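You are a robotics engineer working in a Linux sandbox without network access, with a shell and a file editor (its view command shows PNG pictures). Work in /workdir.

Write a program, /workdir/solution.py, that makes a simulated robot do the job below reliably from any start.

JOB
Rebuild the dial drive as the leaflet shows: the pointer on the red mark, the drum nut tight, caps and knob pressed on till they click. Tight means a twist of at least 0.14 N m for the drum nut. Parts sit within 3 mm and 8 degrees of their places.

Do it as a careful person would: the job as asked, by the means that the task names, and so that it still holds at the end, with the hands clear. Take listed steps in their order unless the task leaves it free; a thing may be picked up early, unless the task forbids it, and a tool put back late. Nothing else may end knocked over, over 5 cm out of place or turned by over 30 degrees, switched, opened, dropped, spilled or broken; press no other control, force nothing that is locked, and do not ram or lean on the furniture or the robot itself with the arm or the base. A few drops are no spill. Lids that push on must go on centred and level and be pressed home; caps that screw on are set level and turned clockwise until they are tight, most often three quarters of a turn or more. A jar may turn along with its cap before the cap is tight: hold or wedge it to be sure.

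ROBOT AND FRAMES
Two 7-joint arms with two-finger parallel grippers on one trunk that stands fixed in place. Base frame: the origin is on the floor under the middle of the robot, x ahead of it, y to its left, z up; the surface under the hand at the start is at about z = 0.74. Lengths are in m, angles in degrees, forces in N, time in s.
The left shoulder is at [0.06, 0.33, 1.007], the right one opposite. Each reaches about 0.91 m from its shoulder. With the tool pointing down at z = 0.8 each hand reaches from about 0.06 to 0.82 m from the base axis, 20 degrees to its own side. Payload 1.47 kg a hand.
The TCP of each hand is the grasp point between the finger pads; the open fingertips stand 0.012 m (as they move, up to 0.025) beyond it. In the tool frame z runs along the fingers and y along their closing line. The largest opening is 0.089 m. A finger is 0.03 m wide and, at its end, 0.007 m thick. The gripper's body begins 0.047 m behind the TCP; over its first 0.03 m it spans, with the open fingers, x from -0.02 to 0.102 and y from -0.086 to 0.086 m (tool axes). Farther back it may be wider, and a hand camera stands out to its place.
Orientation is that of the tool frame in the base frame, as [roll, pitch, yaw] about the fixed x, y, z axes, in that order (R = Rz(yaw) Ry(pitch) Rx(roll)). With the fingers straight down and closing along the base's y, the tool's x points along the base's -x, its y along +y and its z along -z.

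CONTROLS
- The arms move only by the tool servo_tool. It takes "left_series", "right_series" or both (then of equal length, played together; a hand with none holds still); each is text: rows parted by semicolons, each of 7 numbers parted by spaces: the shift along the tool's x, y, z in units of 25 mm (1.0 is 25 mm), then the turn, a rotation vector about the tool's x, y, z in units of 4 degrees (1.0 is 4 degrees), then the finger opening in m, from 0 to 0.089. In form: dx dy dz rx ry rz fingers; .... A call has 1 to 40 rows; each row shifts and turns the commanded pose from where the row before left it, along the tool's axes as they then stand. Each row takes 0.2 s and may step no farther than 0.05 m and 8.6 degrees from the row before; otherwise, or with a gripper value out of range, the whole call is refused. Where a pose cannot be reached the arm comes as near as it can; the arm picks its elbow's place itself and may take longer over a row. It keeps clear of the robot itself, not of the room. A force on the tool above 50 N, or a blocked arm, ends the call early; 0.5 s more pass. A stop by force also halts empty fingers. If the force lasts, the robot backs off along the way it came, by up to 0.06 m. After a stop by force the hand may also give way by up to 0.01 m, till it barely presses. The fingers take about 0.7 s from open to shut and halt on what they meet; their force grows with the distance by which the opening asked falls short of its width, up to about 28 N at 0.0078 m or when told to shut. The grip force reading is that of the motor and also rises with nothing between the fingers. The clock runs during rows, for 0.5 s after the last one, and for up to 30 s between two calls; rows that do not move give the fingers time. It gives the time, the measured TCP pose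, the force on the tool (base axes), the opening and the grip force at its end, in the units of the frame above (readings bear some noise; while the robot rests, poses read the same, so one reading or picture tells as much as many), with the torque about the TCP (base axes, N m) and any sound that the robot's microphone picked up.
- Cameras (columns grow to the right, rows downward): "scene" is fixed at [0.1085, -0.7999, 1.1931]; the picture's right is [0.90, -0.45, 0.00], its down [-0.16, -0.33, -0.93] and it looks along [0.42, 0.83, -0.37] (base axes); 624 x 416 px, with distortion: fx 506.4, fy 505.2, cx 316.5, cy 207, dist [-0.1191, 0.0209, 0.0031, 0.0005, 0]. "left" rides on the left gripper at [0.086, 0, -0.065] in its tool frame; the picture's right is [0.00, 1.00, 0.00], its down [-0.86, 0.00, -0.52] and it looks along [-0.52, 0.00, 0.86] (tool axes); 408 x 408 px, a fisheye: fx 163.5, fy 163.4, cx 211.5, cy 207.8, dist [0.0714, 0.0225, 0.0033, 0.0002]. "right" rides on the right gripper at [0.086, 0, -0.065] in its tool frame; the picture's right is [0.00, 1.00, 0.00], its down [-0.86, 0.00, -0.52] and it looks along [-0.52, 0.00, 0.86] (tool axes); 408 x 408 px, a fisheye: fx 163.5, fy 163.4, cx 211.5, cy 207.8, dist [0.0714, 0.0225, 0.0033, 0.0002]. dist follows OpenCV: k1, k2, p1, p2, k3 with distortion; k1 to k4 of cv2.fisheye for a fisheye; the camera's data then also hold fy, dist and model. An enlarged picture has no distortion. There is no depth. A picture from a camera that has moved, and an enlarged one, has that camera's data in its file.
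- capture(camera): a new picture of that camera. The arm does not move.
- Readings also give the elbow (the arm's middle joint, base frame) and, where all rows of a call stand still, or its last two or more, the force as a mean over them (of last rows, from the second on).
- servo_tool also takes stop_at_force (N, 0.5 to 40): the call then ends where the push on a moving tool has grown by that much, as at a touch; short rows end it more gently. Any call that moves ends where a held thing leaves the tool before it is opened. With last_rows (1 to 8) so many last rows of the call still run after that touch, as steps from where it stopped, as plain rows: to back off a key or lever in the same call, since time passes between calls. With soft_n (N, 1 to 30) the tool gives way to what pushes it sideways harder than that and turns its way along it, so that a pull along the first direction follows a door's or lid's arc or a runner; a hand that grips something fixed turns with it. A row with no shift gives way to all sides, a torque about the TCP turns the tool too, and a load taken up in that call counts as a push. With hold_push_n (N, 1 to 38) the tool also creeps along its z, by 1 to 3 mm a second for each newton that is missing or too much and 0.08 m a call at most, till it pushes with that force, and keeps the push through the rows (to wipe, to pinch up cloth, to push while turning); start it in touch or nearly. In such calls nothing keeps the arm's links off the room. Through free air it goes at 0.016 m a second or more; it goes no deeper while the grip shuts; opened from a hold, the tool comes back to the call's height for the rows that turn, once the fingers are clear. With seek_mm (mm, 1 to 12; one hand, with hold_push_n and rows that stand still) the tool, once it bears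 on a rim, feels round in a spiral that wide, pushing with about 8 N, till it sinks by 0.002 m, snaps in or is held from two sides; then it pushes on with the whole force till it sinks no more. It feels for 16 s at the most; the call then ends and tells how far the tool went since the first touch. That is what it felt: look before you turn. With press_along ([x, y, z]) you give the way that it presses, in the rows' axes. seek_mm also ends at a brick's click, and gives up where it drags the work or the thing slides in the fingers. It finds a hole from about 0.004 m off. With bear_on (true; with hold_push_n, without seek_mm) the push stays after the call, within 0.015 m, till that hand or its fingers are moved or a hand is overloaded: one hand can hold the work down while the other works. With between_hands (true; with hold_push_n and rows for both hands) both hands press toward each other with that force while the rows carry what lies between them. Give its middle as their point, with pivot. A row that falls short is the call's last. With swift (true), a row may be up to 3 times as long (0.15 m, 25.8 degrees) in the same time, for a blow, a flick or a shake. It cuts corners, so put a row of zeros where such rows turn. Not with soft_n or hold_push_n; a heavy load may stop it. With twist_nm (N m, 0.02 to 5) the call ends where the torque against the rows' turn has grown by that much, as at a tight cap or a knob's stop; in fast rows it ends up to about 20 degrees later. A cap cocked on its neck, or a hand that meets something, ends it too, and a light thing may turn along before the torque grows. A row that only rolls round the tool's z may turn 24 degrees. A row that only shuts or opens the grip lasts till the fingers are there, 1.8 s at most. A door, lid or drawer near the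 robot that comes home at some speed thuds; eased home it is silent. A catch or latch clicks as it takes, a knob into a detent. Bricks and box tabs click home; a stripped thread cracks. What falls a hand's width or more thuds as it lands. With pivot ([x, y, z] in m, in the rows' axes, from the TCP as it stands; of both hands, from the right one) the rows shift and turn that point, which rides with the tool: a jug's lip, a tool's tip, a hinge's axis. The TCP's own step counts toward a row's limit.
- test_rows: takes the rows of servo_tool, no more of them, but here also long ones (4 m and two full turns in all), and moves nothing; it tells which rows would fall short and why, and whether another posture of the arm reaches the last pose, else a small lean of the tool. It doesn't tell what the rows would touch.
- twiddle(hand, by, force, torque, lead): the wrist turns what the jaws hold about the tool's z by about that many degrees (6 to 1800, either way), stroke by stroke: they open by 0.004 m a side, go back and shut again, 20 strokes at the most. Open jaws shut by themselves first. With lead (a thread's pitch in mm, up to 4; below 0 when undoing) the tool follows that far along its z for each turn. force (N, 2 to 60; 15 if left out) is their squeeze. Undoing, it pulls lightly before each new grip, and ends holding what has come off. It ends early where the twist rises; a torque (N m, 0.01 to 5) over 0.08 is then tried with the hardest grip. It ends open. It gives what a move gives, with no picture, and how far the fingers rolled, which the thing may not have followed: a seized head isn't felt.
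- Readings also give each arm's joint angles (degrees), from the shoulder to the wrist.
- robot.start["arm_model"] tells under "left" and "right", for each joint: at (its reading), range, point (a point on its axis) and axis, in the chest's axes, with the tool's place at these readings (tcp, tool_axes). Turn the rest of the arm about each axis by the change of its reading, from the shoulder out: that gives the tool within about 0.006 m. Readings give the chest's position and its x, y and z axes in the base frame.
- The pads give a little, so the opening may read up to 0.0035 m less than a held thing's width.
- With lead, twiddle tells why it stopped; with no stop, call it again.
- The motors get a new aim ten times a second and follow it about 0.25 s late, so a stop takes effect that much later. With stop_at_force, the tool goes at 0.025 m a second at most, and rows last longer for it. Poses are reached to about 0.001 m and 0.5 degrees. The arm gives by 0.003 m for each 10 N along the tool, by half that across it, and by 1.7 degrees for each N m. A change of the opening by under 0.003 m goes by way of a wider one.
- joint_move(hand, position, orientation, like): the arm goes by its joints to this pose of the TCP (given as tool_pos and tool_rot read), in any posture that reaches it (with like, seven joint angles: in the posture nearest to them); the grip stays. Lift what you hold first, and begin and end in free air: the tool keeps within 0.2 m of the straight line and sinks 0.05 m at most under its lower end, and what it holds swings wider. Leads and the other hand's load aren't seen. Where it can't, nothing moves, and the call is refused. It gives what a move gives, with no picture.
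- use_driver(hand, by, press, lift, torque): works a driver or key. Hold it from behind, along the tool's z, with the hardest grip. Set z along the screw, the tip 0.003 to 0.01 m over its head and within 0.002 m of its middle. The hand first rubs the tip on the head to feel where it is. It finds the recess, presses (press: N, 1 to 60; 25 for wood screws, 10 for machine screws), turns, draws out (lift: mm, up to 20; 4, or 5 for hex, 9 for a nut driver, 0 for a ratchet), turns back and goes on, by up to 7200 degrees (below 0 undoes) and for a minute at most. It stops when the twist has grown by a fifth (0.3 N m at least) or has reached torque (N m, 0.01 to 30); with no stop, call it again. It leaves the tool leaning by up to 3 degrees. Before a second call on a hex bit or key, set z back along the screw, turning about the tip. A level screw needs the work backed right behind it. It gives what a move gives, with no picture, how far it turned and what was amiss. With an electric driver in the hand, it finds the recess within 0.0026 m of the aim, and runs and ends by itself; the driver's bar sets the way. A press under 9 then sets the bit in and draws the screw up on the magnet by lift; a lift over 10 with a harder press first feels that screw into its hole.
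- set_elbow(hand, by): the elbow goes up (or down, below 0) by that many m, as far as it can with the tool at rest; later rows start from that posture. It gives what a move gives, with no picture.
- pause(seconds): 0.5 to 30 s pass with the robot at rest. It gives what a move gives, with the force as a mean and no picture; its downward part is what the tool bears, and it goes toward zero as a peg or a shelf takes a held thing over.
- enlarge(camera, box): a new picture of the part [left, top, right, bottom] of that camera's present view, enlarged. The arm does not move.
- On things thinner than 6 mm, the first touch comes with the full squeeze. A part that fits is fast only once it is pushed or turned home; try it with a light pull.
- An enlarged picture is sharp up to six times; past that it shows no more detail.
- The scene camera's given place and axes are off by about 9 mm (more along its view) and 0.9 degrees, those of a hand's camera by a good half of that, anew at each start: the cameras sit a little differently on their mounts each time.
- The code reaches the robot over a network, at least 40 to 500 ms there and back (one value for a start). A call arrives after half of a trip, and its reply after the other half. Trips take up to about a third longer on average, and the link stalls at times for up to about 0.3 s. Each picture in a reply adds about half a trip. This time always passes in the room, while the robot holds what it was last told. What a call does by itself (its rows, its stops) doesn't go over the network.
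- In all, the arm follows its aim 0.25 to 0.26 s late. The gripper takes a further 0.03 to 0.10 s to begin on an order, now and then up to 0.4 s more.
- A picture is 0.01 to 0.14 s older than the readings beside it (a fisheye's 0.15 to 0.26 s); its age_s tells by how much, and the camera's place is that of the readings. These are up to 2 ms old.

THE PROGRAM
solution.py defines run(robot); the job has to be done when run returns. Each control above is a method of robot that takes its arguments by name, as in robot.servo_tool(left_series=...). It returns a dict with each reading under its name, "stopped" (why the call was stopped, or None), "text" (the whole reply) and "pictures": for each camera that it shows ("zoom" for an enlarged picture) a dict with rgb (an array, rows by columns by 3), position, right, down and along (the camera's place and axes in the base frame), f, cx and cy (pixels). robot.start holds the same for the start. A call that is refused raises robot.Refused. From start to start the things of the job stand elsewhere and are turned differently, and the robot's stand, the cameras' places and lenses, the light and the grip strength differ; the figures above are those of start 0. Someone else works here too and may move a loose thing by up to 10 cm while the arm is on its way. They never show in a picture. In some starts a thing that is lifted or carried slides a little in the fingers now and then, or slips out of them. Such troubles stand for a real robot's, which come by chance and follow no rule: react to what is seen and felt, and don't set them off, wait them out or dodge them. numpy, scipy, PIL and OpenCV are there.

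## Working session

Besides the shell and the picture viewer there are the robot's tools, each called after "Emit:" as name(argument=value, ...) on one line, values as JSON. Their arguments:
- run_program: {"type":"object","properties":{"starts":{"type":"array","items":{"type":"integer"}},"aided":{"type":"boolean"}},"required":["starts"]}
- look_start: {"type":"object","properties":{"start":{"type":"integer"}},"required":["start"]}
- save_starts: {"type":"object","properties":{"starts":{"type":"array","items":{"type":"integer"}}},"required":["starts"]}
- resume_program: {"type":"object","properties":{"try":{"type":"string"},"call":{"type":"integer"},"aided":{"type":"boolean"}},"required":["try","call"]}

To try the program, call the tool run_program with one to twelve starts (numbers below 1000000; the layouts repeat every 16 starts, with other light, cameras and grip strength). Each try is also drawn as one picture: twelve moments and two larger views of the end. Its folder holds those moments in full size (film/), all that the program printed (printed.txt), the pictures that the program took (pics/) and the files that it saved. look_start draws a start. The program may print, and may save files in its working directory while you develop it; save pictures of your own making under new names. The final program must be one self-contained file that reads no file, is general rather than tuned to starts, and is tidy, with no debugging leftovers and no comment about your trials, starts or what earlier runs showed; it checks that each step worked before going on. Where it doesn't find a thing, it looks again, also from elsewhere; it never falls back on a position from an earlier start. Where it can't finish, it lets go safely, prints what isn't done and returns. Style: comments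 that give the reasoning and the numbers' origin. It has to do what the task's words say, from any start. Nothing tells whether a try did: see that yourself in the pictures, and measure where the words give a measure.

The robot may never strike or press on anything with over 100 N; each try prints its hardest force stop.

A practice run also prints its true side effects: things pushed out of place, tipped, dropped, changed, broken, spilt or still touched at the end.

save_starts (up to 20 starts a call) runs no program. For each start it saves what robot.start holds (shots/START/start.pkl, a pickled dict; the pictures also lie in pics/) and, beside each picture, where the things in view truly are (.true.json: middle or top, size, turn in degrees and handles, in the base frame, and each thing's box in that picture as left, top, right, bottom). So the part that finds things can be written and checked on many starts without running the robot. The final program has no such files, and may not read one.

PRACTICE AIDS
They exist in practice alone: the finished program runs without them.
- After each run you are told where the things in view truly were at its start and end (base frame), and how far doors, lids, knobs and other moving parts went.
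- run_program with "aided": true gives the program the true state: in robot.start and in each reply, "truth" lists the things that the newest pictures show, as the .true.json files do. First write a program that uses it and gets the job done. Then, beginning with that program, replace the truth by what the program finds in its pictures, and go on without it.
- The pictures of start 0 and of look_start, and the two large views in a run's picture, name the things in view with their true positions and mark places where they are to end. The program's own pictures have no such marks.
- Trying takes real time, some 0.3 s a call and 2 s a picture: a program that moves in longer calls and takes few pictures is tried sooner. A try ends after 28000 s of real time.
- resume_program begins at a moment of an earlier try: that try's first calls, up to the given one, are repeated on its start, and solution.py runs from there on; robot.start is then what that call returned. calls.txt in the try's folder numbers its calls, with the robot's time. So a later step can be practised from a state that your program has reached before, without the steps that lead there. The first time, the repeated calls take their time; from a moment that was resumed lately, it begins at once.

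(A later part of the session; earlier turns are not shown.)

```bash
cd /workdir && cat dev/src/25_shapes.py dev/src/30_view.py dev/src/40_chassis.py
```

```text
# ---------------------------------------------------------------- shapes
# Sizes are given in mm.  A piece tells which points lie inside it, and which edges an eye would see.

SKIN = 0.15 * MM  # keeps a surface from hiding its own edges
EDGE_STEP = 1.3 * MM


def rod_edges(start, end, radii, eye):
    """The two outlines of a round rod whose radius goes from radii[0] to radii[1]."""
    count = max(1, round(np.linalg.norm(end - start) / EDGE_STEP))
    share = (np.arange(count)[:, None] + 0.5) / count
    side = unit(np.cross(end - start, eye - start))
    for sign in (-1, 1):
        a, b = start + sign * radii[0] * side, end + sign * radii[1] * side
        yield a + share * (b - a), np.tile(unit(b - a), (count, 1))


class Turned:
    """A body of revolution.  The outline lists (radius, height) from the bottom up; the circles are the
    edges that show well."""

    def __init__(self, outline, circles=(), at=(0, 0)):
        self.radii, self.heights = np.array(outline, float).T * MM
        self.circles, self.foot = np.array(circles, float) * MM, np.r_[at, 0] * MM
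        self.low = self.foot + (-self.radii.max(), -self.radii.max(), self.heights[0])
        self.high = self.foot + (self.radii.max(), self.radii.max(), self.heights[-1])

    def inside(self, points, skin=SKIN):
        x, y, z = np.moveaxis(points - self.foot, -1, 0)
        # Taking the narrower of two heights shrinks the flat shoulders as well as the sides.
        radius = np.minimum(*(np.interp(z + s, self.heights, self.radii, left=-1, right=-1) for s in (-skin, skin)))
        return np.hypot(x, y) < radius - skin

    def edges(self, eye):
        for radius, height in self.circles:
            angles = np.linspace(0, 2 * np.pi, max(16, round(2 * np.pi * radius / EDGE_STEP)), endpoint=False)
            cos, sin, zero = np.cos(angles), np.sin(angles), 0 * angles
            yield self.foot + np.c_[radius * cos, radius * sin, zero + height], np.c_[-sin, cos, zero]
        for k in np.flatnonzero(np.diff(self.heights) > 3 * MM):
            ends = self.foot + np.outer(self.heights[k:k + 2], UP)
            yield from rod_edges(*ends, self.radii[k:k + 2], eye)


class Block:
    """A box with rounded edges."""

    def __init__(self, low, high, rounding=0.3):
        self.low, self.high, self.rounding = np.array(low) * MM, np.array(high) * MM, rounding * MM

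    def inside(self, points, skin=SKIN):
        beyond = np.maximum(abs(points - (self.low + self.high) / 2) - (self.high - self.low) / 2 + self.rounding, 0)
        return (beyond ** 2).sum(-1) < (self.rounding - skin) ** 2

    def edges(self, eye):
        core = np.array([self.low + self.rounding, self.high - self.rounding])
        for axis in np.flatnonzero(core[1] - core[0] > 2 * MM):
            for sides in np.ndindex(2, 2):
                start, end = (core[np.insert(sides, axis, k), (0, 1, 2)] for k in (0, 1))
                outward = np.insert(2 * np.array(sides) - 1, axis, 0)
                for points, tangents in rod_edges(start, end, (self.rounding,) * 2, eye):
                    if ((points[0] - start) * outward).min() > -1e-7:  # the outline lies on the rounding
                        yield points, tangents


class Shape:
    def __init__(self, *pieces):
        self.pieces = pieces
        self.low = np.min([piece.low for piece in pieces], 0)
        self.high = np.max([piece.high for piece in pieces], 0)

    def inside(self, points, skin=SKIN):
        return np.any([piece.inside(points, skin) for piece in self.pieces], 0)

    def hides(self, points, eye):
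        """Which points (in the shape's frame) it hides from the eye."""
        hidden, share = crosses_box(eye, points, self.low, self.high)
        steps = np.r_[0, 0.7, 1.5:8:1.25, 8:60:2.5] * MM
        ways = eye - points[hidden]
        rays = (eye - ways * share[hidden, None])[:, None] + unit(ways)[:, None] * steps[:, None]
        hidden[hidden] = self.inside(rays).any(1)
        return hidden

    def edges(self, eye):
        """Points and tangents of the edges that the eye sees."""
        points, tangents = map(np.concatenate, zip(*(edge for piece in self.pieces for edge in piece.edges(eye))))
        # An edge seen end-on has no direction in the picture.
        seen = ~self.hides(points, eye) & (abs((unit(points - eye) * tangents).sum(1)) < 0.96)
        return points[seen], tangents[seen]

    def surface(self):
        """Points all over the surface, at most 1 mm apart."""
        points = []
        for piece in self.pieces:
            axes = [np.linspace(a, b, math.ceil((b - a) / (0.8 * MM)) + 1)
                    for a, b in zip(piece.low + 1e-5, piece.high - 1e-5)]
            grid = np.stack(np.meshgrid(*axes), -1)
            solid = piece.inside(grid, 0)
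            points.append(grid[solid & ~binary_erosion(solid)])
        return np.concatenate(points)


def crosses_box(eye, points, low, high):
    """Whether the lines of sight from the eye to the points pass through the box, and at what share of their
    length they are last in it."""
    way = points - eye
    way = np.where(abs(way) < 1e-9, 1e-9, way)
    a, b = (np.array(low) - eye) / way, (np.array(high) - eye) / way
    enter, leave = np.minimum(a, b).max(-1), np.maximum(a, b).min(-1)
    return (enter < leave) & (enter < 1) & (leave > 0), np.minimum(leave, 1)


# ---------------------------------------------------------------- pictures

class View:
    """An enlarged (so undistorted) picture of a hand camera."""

    def __init__(self, picture, arm):
        self.arm, self.hand, self.gap = arm, arm.pose, arm.gap
        self.rgb = picture["rgb"]
        self.f, self.middle = picture["f"], np.array([picture["cx"], picture["cy"]])
        self.given = shift(*picture["position"])
        axes = np.array([picture["right"], picture["down"], picture["along"]]).T
        self.given[:3, :3] = Rotation.from_matrix(axes).as_matrix()
        # Logarithms make an edge as strong in shadow as in glare; the 15 keeps grain in the dark down.
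        self.tone = gaussian_filter(np.log(self.rgb.astype(np.float32) + 15), (0.7, 0.7, 0))

    @property
    def pose(self):
        return self.given @ self.arm.mount

    @property
    def eye(self):
        return self.pose[:3, 3]

    def project(self, points, pose=None):
        local = apply(inv(self.pose if pose is None else pose), points)
        return self.middle + self.f * local[..., :2] / np.maximum(local[..., 2:], 1e-3)

    def holds(self, pixels, margin=3):
        return ((pixels > margin) & (pixels < np.array(self.rgb.shape[1::-1]) - 1 - margin)).all(-1)

    def sample(self, image, pixels):
        flat = pixels.reshape(-1, pixels.shape[-2], 2).astype(np.float32)
        values = cv2.remap(image, flat[..., 0], flat[..., 1], cv2.INTER_LINEAR, borderMode=cv2.BORDER_REPLICATE)
        return values.reshape(pixels.shape[:-1] + image.shape[2:])

    def redraw(self, grid):
        """The tones at a grid of points in space, smoothed to the grid's cell, and which of them are in sight."""
        pixels = self.project(grid)
        cell = np.median(np.linalg.norm(np.diff(pixels, axis=0), axis=-1))
        tone = cv2.GaussianBlur(self.tone, (0, 0), 0.35 * cell) if cell > 1.5 else self.tone
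        seen = self.sample(self.clear, pixels) > 0.99
        return self.sample(tone, pixels), seen & self.holds(pixels)

    def clear(self):
        """1 where the picture shows the room, 0 where it shows the hand."""
        rows, columns = self.rgb.shape[:2]
        pixels = np.dstack(np.meshgrid(np.arange(1.5, columns, 4), np.arange(1.5, rows, 4)))
        rays = np.dstack([(pixels - self.middle) / self.f, np.ones(pixels.shape[:2])])
        clear = (~self.behind_hand(apply(self.pose, rays))).astype(np.float32)
        return cv2.resize(cv2.erode(clear, np.ones((3, 3))), (columns, rows))

    def field(self):
        return edge_field(self.tone, 1.3)

    def behind_hand(self, points):
        """Which points the fingers or the gripper's body hide."""
        eye, points = apply(inv(self.hand), self.eye), apply(inv(self.hand), points)
        tip, side = fingertip(self.gap), self.gap / 2
        hidden = crosses_box(eye, points, (-0.04, -0.09, -0.2), (0.03, 0.09, -0.042))[0]
        for sign in (-1, 1):
            for thickness, end in ((0.009, tip + MM), (0.018, tip - 0.018), (0.045, tip - 0.045)):
                low, high = sorted((sign * (side - 0.5 * MM), sign * (side + thickness)))
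                hidden |= crosses_box(eye, points, (-0.0165, low, -0.06), (0.0165, high, end))[0]
        return hidden

    def sees(self, points, things=()):
        """Which points are in the picture, and behind neither the hand nor one of the things."""
        seen = self.holds(self.project(points)) & ~self.behind_hand(points)
        for thing in things:
            back = inv(thing.pose)
            seen &= ~thing.shape.hides(apply(back, points), apply(back, self.eye))
        return seen

    def across(self, points, tangents, pose=None):
        """Where edge points lie in the picture, and the edges' normals there."""
        pixels = self.project(points, pose)
        along = unit(self.project(points + 1e-4 * tangents, pose) - pixels)
        return pixels, np.stack([along[..., 1], -along[..., 0]], -1)

    def profiles(self, pixels, normals, reach):
        """Tones along each normal at half-pixel steps, averaged over 3 pixels along the edge."""
        steps = np.arange(-2 * reach - 3, 2 * reach + 4) / 2
        line = pixels[:, None] + normals[:, None] * steps[:, None]
        along = (normals[:, ::-1] * (1, -1))[:, None]
        return sum(self.sample(self.tone, line + k * along) for k in (-1, 0, 1)) / 3, steps[3:-3]


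def doubled(directions):
    """A direction in a picture with its angle doubled, so that opposite ones are alike and square ones opposed."""
    x, y = np.moveaxis(directions, -1, 0)
    return np.stack([x * x - y * y, 2 * x * y], -1)


def edge_field(tone, blur):
    """The doubled normals of a picture's edges, each edge worth up to 1 and spread by `blur` pixels.  Summed
    along an outline, edges that follow it add up while clutter cancels out."""
    dx, dy = (cv2.Sobel(tone, cv2.CV_32F, *order, scale=1 / 8) for order in ((1, 0), (0, 1)))
    crest = cv2.Canny((1000 * dx).astype(np.int16), (1000 * dy).astype(np.int16), 8, 14, L2gradient=True) > 0
    power = (dx * dx + dy * dy).mean(-1, keepdims=True)
    field = doubled(np.stack([dx, dy], -1)).mean(2) / (power + 0.02 ** 2) * crest[..., None]
    field = cv2.GaussianBlur(field, (0, 0), blur) * (2.5 * blur)
    return field / np.maximum(1, np.linalg.norm(field, axis=-1, keepdims=True))


def likeness(tone, colour):
    """1 where red / green and green / blue (as logarithms) lie within the colour's ranges, fading to 0."""
    ratios = tone[..., :2] - tone[..., 1:]
    low, high = np.array(colour, np.float32).T
    return np.clip(1 - np.maximum(low - ratios, ratios - high).max(-1) / 0.07, 0, 1)


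def flat_grid(frame, half, cell):
    """A grid of points in the frame's xy plane, round its origin."""
    x, y = (np.arange(-round(h / cell), round(h / cell) + 1) * cell for h in np.broadcast_to(half, 2))
    return apply(frame, np.dstack(np.meshgrid(x, y, [0.0])))


def peaks(response, steps, weights=1.0):
    """Place (finer than a step) and height of each row's best peak; the height is 0 where there is none."""
    inner = response[:, 1:-1]
    is_peak = (inner >= response[:, :-2]) & (inner > response[:, 2:])
    best = np.where(is_peak, (response * weights)[:, 1:-1], -np.inf).argmax(1) + 1
    rows = np.arange(len(best))
    before, height, after = (response[rows, best + k] for k in (-1, 0, 1))
    fine = np.clip(0.5 * (before - after) / np.minimum(before - 2 * height + after, -1e-9), -1, 1)
    return steps[best] + 0.5 * fine, np.where(is_peak.any(1), height, 0.0)


# ---------------------------------------------------------------- the chassis
# Its frame lies in the middle of the plate's top: x runs along the dial toward the high numbers, y toward
# the rail.  All sizes are measured, by triangulation in close pictures.

TABLE_Z = 0.74  # a first guess only; the calibration measures the real height
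BOARD_THICK, PLATE_THICK = 0.011, 0.020
BOARD_HALF = np.array([0.165, 0.28])
PLATE_HALF = np.array([0.130, 0.061])
DIAL_HALF_LENGTH, DIAL_Y = 0.088, (0.011, 0.035)
DIAL_MIDDLE = np.array([0.0, 0.023, 0.0])
RAIL_Y, RAIL_HEIGHT = 0.043, 0.012


class Post:
    def __init__(self, x, y, collar, seat, radius, top):
        """In mm: place, corner radius and height of the hexagonal collar, radius and height of the pin."""
        self.foot, self.top = np.array([x, y, 0]) * MM, top * MM
        self.piece = Turned([(collar, 0), (collar, seat), (radius, seat), (radius, top)], at=(x, y))


AXLES = [Post(x, y, 5.7, 6, 2, 22) for x, y in ((-112, 43), (8, -9), (112, 43))]
DRUM_SHAFT = Post(-62, -19, 10.2, 6, 3, 40)
DRIVE_SHAFT = Post(72, -25, 9.2, 4, 3, 29)
RAIL = Block((-88, 41.5, 0), (88, 44.5, 12))
FITTINGS = Shape(RAIL, *(post.piece for post in AXLES + [DRUM_SHAFT, DRIVE_SHAFT]))


def dial_marks():
    """Points and tangents of the black dial's border (clockwise) and of its white ticks (every 8 mm),
    and which of them are ticks."""
    half, (near, far) = DIAL_HALF_LENGTH, DIAL_Y
    marks = []
    for x in np.linspace(-0.97, 0.97, 44) * half:
        marks += [(x, far, 1, 0, 0), (x, near, -1, 0, 0)]
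    for y in np.linspace(near + 2 * MM, far - 2 * MM, 10):
        marks += [(-half, y, 0, 1, 0), (half, y, 0, -1, 0)]
    marks += [(x * MM, y * MM, 0, 1, 1) for x in range(-80, 81, 8) for y in (25.5, 28.2)]
    marks = np.array(marks)
    zero = np.zeros(len(marks))
    return np.c_[marks[:, :2], zero], np.c_[marks[:, 2:4], zero], marks[:, 4] > 0


DIAL_POINTS, DIAL_TANGENTS, DIAL_TICKS = dial_marks()
DIAL_ENDS = abs(DIAL_POINTS[:, 0]) == DIAL_HALF_LENGTH


def dial_marks_in_sight(view, chassis, things):
    """Which of the dial's marks are in the picture and not behind the hand, the fittings or these things."""
    points = apply(chassis, DIAL_POINTS)
    return view.sees(points, things) & ~FITTINGS.hides(DIAL_POINTS, apply(inv(chassis), view.eye))


def match_dial(view, chassis, wanted, reach, pose):
    """Find the wanted marks within `reach` pixels of where a camera at this pose would have them.
    Returns the numbers of the marks found, their pixels and their normals."""
    pixels, normals = view.across(apply(chassis, DIAL_POINTS), DIAL_TANGENTS @ chassis[:3, :3].T, pose)
    tones, steps = view.profiles(pixels, normals, reach)
    light = tones[..., :2].mean(-1)
    border = light[:, 5:-1] - light[:, 1:-5]  # the brass outside is lighter than the dial
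    tick = light[:, 3:-3] - np.maximum(light[:, :-6], light[:, 6:])
    offset, strength = peaks(np.where(DIAL_TICKS[:, None], tick, border), steps)
    good = np.flatnonzero(wanted & (strength > 0.08) & view.holds(pixels))
    return good, (pixels + normals * offset[:, None])[good], normals[good]


def dial_misfit(view, chassis, match, pose=None):
    marks, pixels, normals = match
    return ((view.project(apply(chassis, DIAL_POINTS[marks]), pose) - pixels) * normals).sum(1)


def dial_picture(x, y):
    """How the middle of the chassis looks from above at these places, as darkness and redness."""
    dial = (abs(x) < DIAL_HALF_LENGTH) & (y > DIAL_Y[0]) & (y < DIAL_Y[1])
    rail = (abs(x) < DIAL_HALF_LENGTH) & (abs(y - RAIL_Y) < 3 * MM)
    plate = (abs(x) < PLATE_HALF[0]) & (abs(y) < PLATE_HALF[1])
    return np.dstack([plate & ~dial & ~rail, dial]).astype(np.float32)


def search_dial(view, middle, span, yaws, cell):
    """Try the chassis at these yaws within `span` of the middle, on the picture redrawn as from above.
    Returns the best correlation and its frame."""
    half = PLATE_HALF + 0.01
    model = dial_picture(*np.meshgrid(np.arange(-half[0], half[0], cell), np.arange(-half[1], half[1], cell)))
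    model -= model.mean((0, 1))
    grid = np.dstack(np.meshgrid(np.arange(-half[0] - span, half[0] + span, cell),
                                 np.arange(-half[1] - span, half[1] + span, cell), [0.0]))
    red, green, blue = np.moveaxis(view.tone, -1, 0)
    brass = np.clip(np.minimum(3 * (red - green) + 0.6, 3 * (green - blue) - 0.9), 0, 1)
    brass = np.maximum(brass, view.rgb[..., :2].min(-1) > 245)  # glare bleaches the brass
    light = (red + green) / 2
    dark = np.clip(2 * (cv2.morphologyEx(light, cv2.MORPH_CLOSE, np.ones((61, 61))) - light), 0, 1) * (1 - brass)
    looks = np.dstack([brass, dark]).astype(np.float32)
    best = (-1.0, None)
    for yaw in yaws:
        frame = shift(*middle) @ turn_z(yaw)
        points = apply(frame, grid)
        pixels = view.project(points)
        above = view.sample(looks, pixels)
        above[~view.holds(pixels, 0)] = 0.3
        score = cv2.matchTemplate(above, model, cv2.TM_CCORR) / (model ** 2).sum()
        row, column = np.unravel_index(score.argmax(), score.shape)
        if score[row, column] > best[0]:
            best = (float(score[row, column]), frame @ shift(column * cell - span, row * cell - span))
    return best


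def lock_on_dial(view, chassis, things=(), rough=True):
    """Fit the camera's pose to the dial, from a guess good to 2 mm or, if rough, 4 mm.  Returns the marks that
    agree, or None."""
    six = np.zeros(6)
    stiffness = np.repeat([30.0, 15.0], 3)  # holds what a partly seen dial leaves open
    pixel = np.linalg.norm(view.eye - chassis[:3, 3]) / view.f
    in_sight = dial_marks_in_sight(view, chassis, things)
    # A far search would take one tick for the next, so it goes by the border alone.
    passes = [(round(4 * MM / pixel), in_sight & ~DIAL_TICKS)] * rough
    for reach, wanted in passes + [(round(2.5 * MM / pixel), in_sight), (3, in_sight), (2, in_sight)]:
        match = match_dial(view, chassis, wanted, reach, view.pose @ nudge(six))
        if len(match[0]) < 25:
            return None

        def misfit(six):
            return np.r_[dial_misfit(view, chassis, match, view.pose @ nudge(six)), stiffness * six]

        six = least_squares(misfit, six, loss="cauchy", f_scale=reach / 5, x_scale=MM, max_nfev=12).x
    good = abs(misfit(six)[:-6]) < 0.6
    found = np.isin(np.arange(len(in_sight)), match[0][good])
    # The long borders would fit anywhere along the dial; only the ticks and the ends prove the place.
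    for marks, least in [(DIAL_TICKS, 8), (in_sight, 25)] + [(DIAL_ENDS, 5)] * rough:
        if (found & marks).sum() < max(least, 0.65 * (in_sight & marks).sum()):
            return None
    return tuple(item[good] for item in match)


def find_dial(view, guess, span, things=(), rises=(0,)):
    """The dial in a close picture: a rough frame of the chassis and the marks, or None.  It is tried at each
    of the `rises` (mm) above the guess."""
    yaws = heading(guess[:3, 0]) + np.arange(-6, 6.1, 1.5)
    tries = [search_dial(view, guess[:3, 3] + rise * MM * UP, span, yaws, 1.5 * MM) for rise in rises]
    for _, frame in sorted(tries, key=lambda item: -item[0]):
        match = lock_on_dial(view, frame, things)
        if match:
            return frame, match
    return None


def place_chassis(view, chassis, match):
    """The chassis slid and turned on the board to suit the marks that a calibrated camera found."""
    def moved(x):
        return chassis @ nudge(np.r_[x[:2], 0, 0, 0, x[2]])

    return moved(least_squares(lambda x: dial_misfit(view, moved(x), match), np.zeros(3), loss="soft_l1", x_scale=MM).x)


def find_red_mark(view, chassis):
    """Where along the dial the red mark lies, or None.  The mark is 6 mm wide."""
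    along = np.arange(-DIAL_HALF_LENGTH, DIAL_HALF_LENGTH, 0.25 * MM)
    points = apply(chassis, np.c_[along, 0 * along + 0.027, 0 * along])
    tone = view.sample(view.tone, view.project(points))
    redness = np.convolve((tone[:, 0] - tone[:, 1]) * view.sees(points), np.hanning(33) / 16, "same")
    return along[redness.argmax()] if redness.max() > 0.5 else None


def calibrate(chassis, sightings):
    """Solve for the chassis and the cameras' mounts together, from (view, match) pairs.  The pictures differ
    in roll and lean, which tells a camera's error from the chassis's place."""
    arms = list({view.arm.side: view.arm for view, _ in sightings}.values())

    def unpack(x):
        return chassis @ nudge(np.r_[x[:3], 0, 0, x[3]]), dict(zip(arms, map(nudge, x[4:].reshape(-1, 6))))

    def misfit(x):
        frame, mounts = unpack(x)
        # A view's marks share its pose error, so each view counts alike however many it has.
        rows = [dial_misfit(view, frame, match, view.given @ mounts[view.arm]) * 10 / math.sqrt(len(match[0]))
                for view, match in sightings]
        # The mounts are off by about 5 mm and 0.5 degrees, as the robot's description says.
        return np.concatenate(rows + [x[4:] / np.tile(np.repeat([5 * MM, 0.009], 3), len(arms))])

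    start = np.concatenate([np.zeros(4)] + [np.r_[arm.mount[:3, 3], rotvec(arm.mount)] for arm in arms])
    frame, mounts = unpack(least_squares(misfit, start, loss="soft_l1", x_scale=MM).x)
    for arm, mount in mounts.items():
        arm.mount = mount
    return frame
```

```bash
cd /workdir && cat dev/src/50_parts.py dev/src/60_bench.py
```

```text
# ---------------------------------------------------------------- the parts
# A part's frame lies in the middle of its underside, z up as it is fitted.  The sizes are measured, by
# fitting these outlines to close pictures.

class Kind(Shape):
    CELLS = 13  # cells of a template to the part's radius

    def __init__(self, name, *pieces, colour, reversible=False, shiny=False):
        super().__init__(*pieces)
        self.name, self.colour, self.reversible, self.shiny = name, colour, reversible, shiny
        self.round = isinstance(pieces[0], Turned)
        self.height, self.width = self.high[2], self.high[0] - self.low[0]
        self.middle = np.array([0, 0, self.height / 2])
        self.radius = np.linalg.norm(self.surface - self.middle, axis=1).max()
        self.sample = self.surface[np.random.default_rng(0).choice(len(self.surface), 400, replace=False)]

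    def likeness(self, tone):
        """How well the tones suit the part.  Where brass mirrors the lamp it is burnt out, to 225 or more."""
        burnt = tone[..., :2].min(-1) > math.log(220 + 15)
        return np.maximum(likeness(tone, self.colour), np.float32(0.7 * self.shiny) * burnt)

    def templates(self):
        """How the part looks from all sides, 15 degrees apart: its turns (in a camera's axes), and for each
        a flattened picture of its edges and one of its area."""
        size, cell, turns, edges, areas = 2 * self.CELLS + 1, self.radius / self.CELLS, [], [], []
        for polar in range(0, 91 if self.reversible else 181, 15):
            count = max(1, round(24 * math.sin(math.radians(polar))))
            for azimuth in np.arange(1 if self.round else count) * 360 / count:
                toward = turn_z(azimuth) @ turn_y(polar)
                points, tangents = self.edges(self.middle + 0.25 * toward[:3, 2])
                spins = count if self.round else 20
                for spin in np.arange(spins) * 360 / spins:
                    turned = inv(toward @ turn_x(180) @ turn_z(spin))

                    def cells(points):
                        local = apply(turned, points - self.middle)
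                        place = np.rint(local[:, :2] / (1 + local[:, 2:] / 0.25) / cell).astype(int) + self.CELLS
                        return np.clip(place, 0, size - 1) @ (1, size)

                    edge, area = np.zeros((size * size, 2), np.float32), np.zeros(size * size, np.float32)
                    np.add.at(edge, cells(points), -doubled(unit(apply(turned, tangents)[:, :2])) / len(points))
                    area[cells(self.sample)] = 1
                    turns.append(turned)
                    edges.append(edge.T.ravel())
                    areas.append(area / area.sum())
        return turns, np.array(edges), np.array(areas)


# The colours are ranges of log(red / green) and log(green / blue) that hold under warm and cold light.
PULLEY = Kind("pulley", Turned([(11.5, 0), (11.5, 2.6), (9.5, 2.6), (9.5, 6.4), (11.5, 6.4), (11.5, 9)],
                               [(3, 0), (11.5, 0), (11.5, 2.6), (11.5, 6.4), (11.5, 9), (3, 9)]),
              colour=[(-0.05, 0.16), (-0.03, 0.3)], reversible=True)
CAP = Kind("cap", Turned([(6.45, 0), (6.45, 10.4), (5, 12)], [(3, 0), (6.45, 0), (6.45, 10.4), (5, 12)]),
           colour=[(0.33, 1.5), (-0.05, 0.33)])
POINTER = Kind("pointer", Block((-13, -8, 9.5), (13, 8, 17), 1.5), Block((-13, -8, 0), (13, -1.8, 9.5), 0.6),
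               Block((-13, 1.8, 0), (13, 8, 9.5), 0.6), Block((-0.8, -27, 1.5), (0.8, -7, 3.7), 0.2),
               colour=[(0.25, 0.85), (0.38, 1.3)])
FLYWHEEL = Kind("flywheel", Turned([(23.95, 0), (23.95, 14)], [(4.2, 0), (23.95, 0), (23.95, 14), (4.2, 14)]),
                colour=[(-0.07, 0.12), (-0.04, 0.2)], reversible=True)
DRUM = Kind("drum", Turned([(28.9, 0), (28.9, 9), (11, 9), (11, 20)],
                           [(4.2, 0), (28.9, 0), (28.9, 9), (11, 9), (11, 20), (3.2, 20)]),
            colour=[(-0.14, 0.03), (-0.07, 0.15)])
KNOB = Kind("knob", Turned([(15.65, 0), (15.65, 18), (13.7, 20)], [(4.2, 0), (15.65, 0), (15.65, 18), (13.7, 20)]),
            colour=[(-0.1, 0.16), (-0.05, 0.25)])
NUT = Kind("nut", Turned([(7, 0), (7, 4), (10.8, 4), (10.8, 13)], [(3.3, 0), (7, 0), (10.8, 4), (10.8, 13), (3.3, 13)]),
           colour=[(-0.1, 0.4), (0.42, 1.2)], shiny=True)


DIRECTIONS = np.array([turn_z(angle)[:2, 0] for angle in range(0, 180, 15)]).T
# What is left of the cameras' errors makes two pictures disagree, by up to 0.4 mm each.
SLACK = np.array([(0, 0)] + [0.4 * MM * turn_z(angle)[:2, 0] for angle in range(0, 360, 60)])


class Thing:
    def __init__(self, shape, pose):
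        self.shape, self.pose = shape, pose
        self.flat = False  # whether it lies squarely on the ground
        self.views = []  # the close pictures in which it was checked

    @property
    def middle(self):
        return apply(self.pose, self.shape.middle)

    @property
    def top(self):
        return apply(self.pose, self.shape.sample)[:, 2].max()

    @property
    def standing(self):
        """Whether it lies flat, the way up that it is fitted."""
        return self.flat and (tilt(self.pose) < 1 or self.shape.reversible and tilt(self.pose) > 179)

    def turn_from(self, other):
        """Degrees between the two, not counting turns that leave the part as it is."""
        if not self.shape.round:
            return apart(self.pose, other.pose)[1]
        angle = tilt(inv(other.pose) @ self.pose)
        return min(angle, 180 - angle) if self.shape.reversible else angle

    def overlap(self, others):
        """The largest share of this thing's surface that lies within one of the others."""
        points = apply(self.pose, self.shape.sample)
        return max([other.shape.inside(apply(inv(other.pose), points)).mean() for other in others], default=0.0)

    def edges(self, view, others):
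        """Points and tangents (base frame) of the edges that the view should show."""
        points, tangents = self.shape.edges(apply(inv(self.pose), view.eye))
        points, tangents = apply(self.pose, points), tangents @ self.pose[:3, :3].T
        seen = view.sees(points, others)
        return points[seen], tangents[seen]

    def evidence(self, views, others=()):
        """How well the pictures bear the thing out: about 0.7 for a real one, below 0.4 by chance."""
        edge, colour = [], []
        for view in views:
            points, tangents = self.edges(view, others)
            body = apply(self.pose, self.shape.sample[:120])
            body = body[view.sees(body, others)]
            if len(points) > 20 and len(body) > 20:
                pixels, normals = view.across(points, tangents)
                slack = SLACK * (len(views) > 1) * view.f / np.linalg.norm(view.eye - self.middle)
                found = max((view.sample(view.field, pixels + slack[:, None]) * doubled(normals)).sum(-1), key=np.sum)
                # A tray's rim would pass for a part on its side, but has no edges in one of the directions.
                weights = abs(normals @ DIRECTIONS) ** 8
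                weakest = ((found @ weights + 3 * found.mean()) / (weights.sum(0) + 3)).min()
                edge.append(min(found.mean(), weakest + 0.35))
                colour.append(self.shape.likeness(view.sample(view.tone, view.project(body))).mean())
        # Glare and mirrored green spoil a part of the colour.
        return np.mean(edge) * min(1, 0.3 + 1.2 * np.mean(colour)) if edge else 0.0


def trace(view, points, tangents, reach):
    """Follow each edge point's normal to the nearest clear edge within `reach` (m).  Returns how far off that
    lies (m), how clear it is (0 to 1), and the direction in space in which the offset counts."""
    pixel = np.linalg.norm(points - view.eye, axis=1).mean() / view.f
    pixels, normals = view.across(points, tangents)
    tones, steps = view.profiles(pixels, normals, max(2, round(reach / pixel)))
    contrast = np.sqrt(((tones[:, 5:-1] - tones[:, 1:-5]) ** 2).mean(-1))
    # The root keeps a strong edge next door from taking over.
    offset, height = peaks(contrast, steps, np.exp(-(steps / steps[-1]) ** 2) / np.sqrt(contrast + 1e-6))
    ways = unit(np.cross(tangents, points - view.eye))
    gain = ((view.project(points + 1e-4 * ways) - pixels) * normals).sum(1) / 1e-4
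    return offset / gain, height ** 2 / (height ** 2 + 0.05 ** 2), ways


FREE, FLAT = np.eye(6), np.eye(6)[[0, 1, 5]]


def fit(thing, views, others=(), freedom=FREE, reaches=(2.0, 1.4, 1.0, 0.7, 0.5, 0.5), stay=0.0):
    """Move the thing until its edges lie on those in the pictures.  The rows of `freedom` are the shifts and
    turns (base axes, about its middle) that it may make; `reaches` are in mm.  `stay` holds each of these moves
    back as much as so many edge points would."""
    thing, moved, stay = Thing(thing.shape, thing.pose), np.zeros(len(freedom)), stay * np.ones(len(freedom))
    for reach in np.multiply(reaches, MM):
        rows, offsets, weights = [], [], []
        for view in views:
            points, tangents = thing.edges(view, others)
            if len(points) > 5:
                offset, clear, ways = trace(view, points, tangents, reach)
                rows.append(np.c_[ways, np.cross(points - thing.middle, ways)] @ freedom.T)
                offsets.append(offset)
                weights.append(clear * (view.f / np.linalg.norm(thing.middle - view.eye) / 5000) ** 2)
        if not rows:
            break
        rows, offsets, weights = map(np.concatenate, (rows, offsets, weights))
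        damping = 0.05 * freedom @ np.diag([1, 1, 1] + [thing.shape.radius ** 2] * 3) @ freedom.T
        step = np.zeros(len(freedom))
        for _ in range(4):
            robust = weights / (1 + ((offsets - rows @ step) / (0.35 * reach)) ** 2)
            step = np.linalg.solve((rows.T * robust) @ rows + damping + np.diag(stay),
                                   (rows.T * robust) @ offsets - stay * moved)
        moved += step
        thing.pose = shift(*thing.middle) @ nudge(step @ freedom) @ shift(*-thing.middle) @ thing.pose
    return thing


def guesses(kind, view, point, span, count):
    """The poses within `span` of the line of sight through the point that best match the templates."""
    cell, size = kind.radius / kind.CELLS, 2 * kind.CELLS + 1
    facing = shift(*point) @ pointing(point - view.eye)
    border = math.ceil(span / cell)
    tone, seen = view.redraw(flat_grid(facing, (kind.CELLS + border) * cell, cell / 2))
    field = (edge_field(tone, 1.5) * seen[..., None])[::2, ::2]
    colour = np.where(seen, kind.likeness(tone), np.float32(0.5))[::2, ::2]
    turns, edges, areas = kind.templates
    edge, area = (sliding_window_view(image, (size, size), (0, 1)).reshape((2 * border + 1) ** 2, -1) @ templates.T
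                  for image, templates in ((field, edges), (colour, areas)))
    score = edge * (0.2 + area)
    found = []
    for k in np.argsort(-score.max(0)):
        row, column = np.subtract(divmod(score[:, k].argmax(), 2 * border + 1), border) * cell
        thing = Thing(kind, facing @ shift(column, row) @ turns[k] @ shift(*-kind.middle))
        if all(thing.turn_from(other) > 25 for other in found):
            found.append(thing)
        if len(found) == count:
            break
    return found


# ---------------------------------------------------------------- the bench

GREEN = [(-0.4, -0.12), (0.15, 0.45)]
BOARD = Shape(Block((-165, -280, -11), (165, 280, 0)))
PLATE = Shape(Block((-130, -61, -20), (130, 61, 0)))


def find_board(views, chassis):
    """The green rectangle on which the chassis stands; its frame lies in its top, x away from the robot."""
    cell, best = 4 * MM, (-np.inf, None)
    middle = shift(*chassis[:3, 3] - PLATE_THICK * UP)
    grid = flat_grid(middle, 0.65, cell)
    green, looks = np.zeros(grid.shape[:2]), np.zeros(grid.shape[:2])
    for view in views:
        tone, seen = view.redraw(grid)
        green += (2 * likeness(tone, GREEN) - 1) * seen
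        looks += seen
    green = (green / np.maximum(looks, 1)).astype(np.float32)
    for yaw in np.arange(-90, 90, 2.0):
        x, y, _ = np.moveaxis(abs(flat_grid(turn_z(-yaw), 0.36, cell)), -1, 0)
        beyond = np.maximum(x - BOARD_HALF[0], y - BOARD_HALF[1])
        score = cv2.matchTemplate(green, (np.sign(-beyond) * (abs(beyond) < 0.03)).astype(np.float32), cv2.TM_CCORR)
        row, column = np.subtract(np.unravel_index(score.argmax(), score.shape), len(score) // 2) * cell
        if score.max() > best[0]:
            best = score.max(), middle @ shift(column, row) @ turn_z(yaw)
    return refine_board(best[1], views)


def refine_board(board, views):
    """The share of green along short lines across the outline tells how far out each edge really lies."""
    along = np.linspace(-0.95, 0.95, 60)
    rim = np.concatenate([np.c_[0 * along + sign, along][:, order] for sign in (-1, 1) for order in ((0, 1), (1, 0))])
    normals, rim = np.c_[np.trunc(rim), 0 * rim[:, 0]], np.c_[rim * BOARD_HALF, 0 * rim[:, 0]]
    for reach in (12 * MM, 5 * MM):
        rows = []
        for view in views:
            tone, seen = view.redraw(apply(board, rim + normals * np.linspace(-reach, reach, 25)[:, None, None]))
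            green = likeness(tone, GREEN)
            good = seen.all(0) & (green[0] > 0.8) & (green[-1] < 0.2)
            rows.append(np.c_[normals[:, :2], np.cross(rim, normals)[:, 2], (2 * green.mean(0) - 1) * reach][good])
        rows = np.concatenate(rows)
        x, y, angle = least_squares(lambda move: np.r_[rows[:, :3] @ move - rows[:, 3], 0.01 * move], np.zeros(3),
                                    loss="cauchy", f_scale=MM).x
        board = board @ shift(x, y) @ turn_z(math.degrees(angle))
    return board


class Bench:
    """What is known of the things on the table."""

    def __init__(self, chassis, board):
        self.chassis, self.board = chassis, board
        self.loose, self.fitted = [], []
        self.failed = []  # hand frames of grips that went wrong

    @property
    def table_z(self):
        return self.board[2, 3] - BOARD_THICK

    def things(self, but=None):
        fixed = [Thing(BOARD, self.board), Thing(PLATE, self.chassis), Thing(FITTINGS, self.chassis)]
        return fixed + [thing for thing in self.fitted + self.loose if thing is not but]

    def move_chassis(self, frame):
        for thing in self.fitted:
            thing.pose = frame @ inv(self.chassis) @ thing.pose
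        self.chassis = frame

    def off_board(self, points):
        """How far the points lie outside the board's outline; below 0 inside it."""
        return (abs(apply(inv(self.board), points)[..., :2]) - BOARD_HALF).max(-1)

    def off_plate(self, points):
        return (abs(apply(inv(self.chassis), points)[..., :2]) - PLATE_HALF).max(-1)

    def ground(self, kind, points, slack=0.0):
        """The height under the points of what such a part can lie on: the table, the board, the plate or a fitted
        wheel.  Not one of its own kind: that would be taken for a second one, lying on itself."""
        ground = (self.table_z + BOARD_THICK * (self.off_board(points) < -slack)
                  + PLATE_THICK * (self.off_plate(points) < -slack))
        for wheel in self.fitted:
            if wheel.shape in {PULLEY, FLYWHEEL, DRUM} - {kind}:
                body, out = wheel.shape.pieces[0], np.linalg.norm((points - wheel.pose[:3, 3])[..., :2], axis=-1)
                for radius, height in zip(body.radii[1::2], body.heights[1::2]):
                    ground = np.maximum(ground, (wheel.pose[2, 3] + height) * (out < radius - slack))
        return ground

    def gap_under(self, thing):
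        """The air between the thing and the ground; below 0 where they overlap."""
        points = apply(thing.pose, thing.shape.surface[::5])
        return (points[:, 2] - self.ground(thing.shape, points, 2 * MM)).min()

    def lowered(self, thing, eye, rise=30):
        """The thing moved along its line of sight, from so many mm higher, until it touches the ground."""
        way = (thing.middle - eye) / (eye - thing.middle)[2]
        moved = (Thing(thing.shape, shift(*way * drop * MM) @ thing.pose) for drop in range(-rise, 40, 2))
        return next((thing for thing in moved if self.gap_under(thing) < 0), thing)

    def laid_flat(self, thing):
        """The thing set squarely on the face that is most nearly down."""
        up = thing.pose[2, :3]
        if thing.shape.round and abs(up[2]) < 0.4:
            face = unit(up * (1, 1, 0))
        else:
            axis = 2 if thing.shape.round else abs(up).argmax()
            face = np.eye(3)[axis] * np.sign(up[axis])
        square = turn(unit(np.cross(face, up)), math.degrees(math.acos(min(1, face @ up))))
        pose = thing.pose @ shift(*thing.shape.middle) @ square @ shift(*-thing.shape.middle)
        lowest = apply(pose, thing.shape.surface)[:, 2].min()
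        return Thing(thing.shape, shift(z=self.ground(thing.shape, thing.middle) - lowest) @ pose)

    def recognise(self, kind, views, point, span, count=4, others=None, known=()):
        """The best explanation of the pictures by a part of this kind near the point: (evidence, thing).
        Lying flat is the rule, so a leaning pose has to explain them better by a margin.  What is `known` from
        earlier pictures is tried as well, and may lie on something that is not in the model."""
        others = self.things() if others is None else others
        wide = max(2.0, 0.12 * kind.radius / MM)
        reaches = (1.5 * wide, wide, 0.7 * wide, 1.0, 0.7, 0.5)
        tried, rated = [], []
        for view in views[-2:]:
            for guess in guesses(kind, view, point, span, count):
                guess = fit(self.lowered(guess, view.eye), [view], others, FREE, reaches[:3])
                tried.append(fit(self.lowered(guess, view.eye), views, others, FREE, reaches))
        flats = [self.lowered(thing, views[0].eye) if len(views) == 1 else thing for thing in tried]
        for thing in known:
            tried.append(fit(thing, views, others, FREE, reaches[2:]))
            flats += [Thing(kind, shift(x * MM, y * MM) @ thing.pose) for x, y in ((0, 0), (2, 0), (-1, 2), (-1, -2))]
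        allowed = 3 * MM + max([abs(self.gap_under(thing)) for thing in known], default=0)
        for thing in flats:
            flat = self.laid_flat(thing)
            if flat.turn_from(thing) < 40:
                flat = fit(flat, views, others, FLAT, reaches[1:])
                flat.flat = True
                rated.append((flat.evidence(views, others) - max(0.0, -self.gap_under(flat) - MM) / 0.05, flat))
        for thing in tried:
            gap = abs(self.gap_under(thing))
            if gap > 2 * MM or thing.turn_from(self.laid_flat(thing)) > 4 or not rated:
                rated.append((thing.evidence(views, others) - 0.06 - max(0.0, gap - allowed) / 0.05, thing))
        return max(rated, key=lambda item: item[0])

    def spots(self, views, kinds, count):
        """For each kind, the places where the pictures show something compact of its size and colour."""
        grid = flat_grid(self.board @ shift(z=6 * MM), BOARD_HALF + 0.13, MM)
        found = {kind: [] for kind in kinds}
        for view in views:
            tone, seen = view.redraw(grid)
            field = edge_field(tone, 1.0) * seen[..., None]
            for kind in kinds:
                radius = round(kind.width / 2 / MM)
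                offsets = np.dstack(np.meshgrid(*[np.arange(-2 * radius, 2 * radius + 1)] * 2)).astype(np.float32)
                ring = np.exp(-((np.linalg.norm(offsets, axis=-1) / radius - 1.05) / 0.3) ** 2) / (6.3 * radius)
                ring = doubled(unit(offsets)) * ring[..., None]
                score = sum(cv2.filter2D(field[..., k], -1, ring[..., k]) for k in (0, 1))
                score *= 0.1 + cv2.blur(kind.likeness(tone) * seen, (radius, radius))
                for row, column in np.argwhere((score == maximum_filter(score, 2 * radius)) & (score > 0.15)):
                    found[kind].append((score[row, column], grid[row, column], view))
        for kind in kinds:
            kept = []
            for spot in sorted(found[kind], key=lambda spot: -spot[0]):
                if all(np.linalg.norm(spot[1] - other[1]) > 0.7 * kind.width for other in kept):
                    kept.append(spot)
            found[kind] = kept[:count]
        return found

    def finds(self, views, wanted):
        """The parts that these pictures seem to show, as (score, thing), the likeliest first.  `wanted` tells how
        many of each kind to expect."""
        rated = []
        for kind, spots in self.spots(views, list(wanted), 14).items():
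            sure = 0
            for _, point, view in spots:
                if sure < wanted[kind]:
                    point = self.lowered(Thing(kind, shift(*point - kind.middle)), view.eye, 60).middle
                    # A second picture from another side tells a solid from a stain or a picture on the leaflet.
                    ball = point + kind.radius * np.r_[np.eye(3), -np.eye(3)]
                    also = [other for other in views if other is not view and other.sees(ball).all()]
                    evidence, thing = self.recognise(kind, [view] + also[:1], point, 0.6 * kind.radius + 6 * MM, 2)
                    if evidence > 0.22 and thing.overlap(self.things()[2:]) < 0.1:
                        # A chance fit is rarer on a big outline, and commoner on the chassis and round the board.
                        astray = max(0.0, self.off_board(thing.middle) - kind.radius)
                        doubt = min(3 * astray, 0.2) + 0.2 * (self.off_plate(thing.middle) < 0)
                        rated.append((evidence + 0.3 * kind.width - doubt, thing))
                        sure += evidence > 0.75
        return sorted(rated, key=lambda item: -item[0])
```

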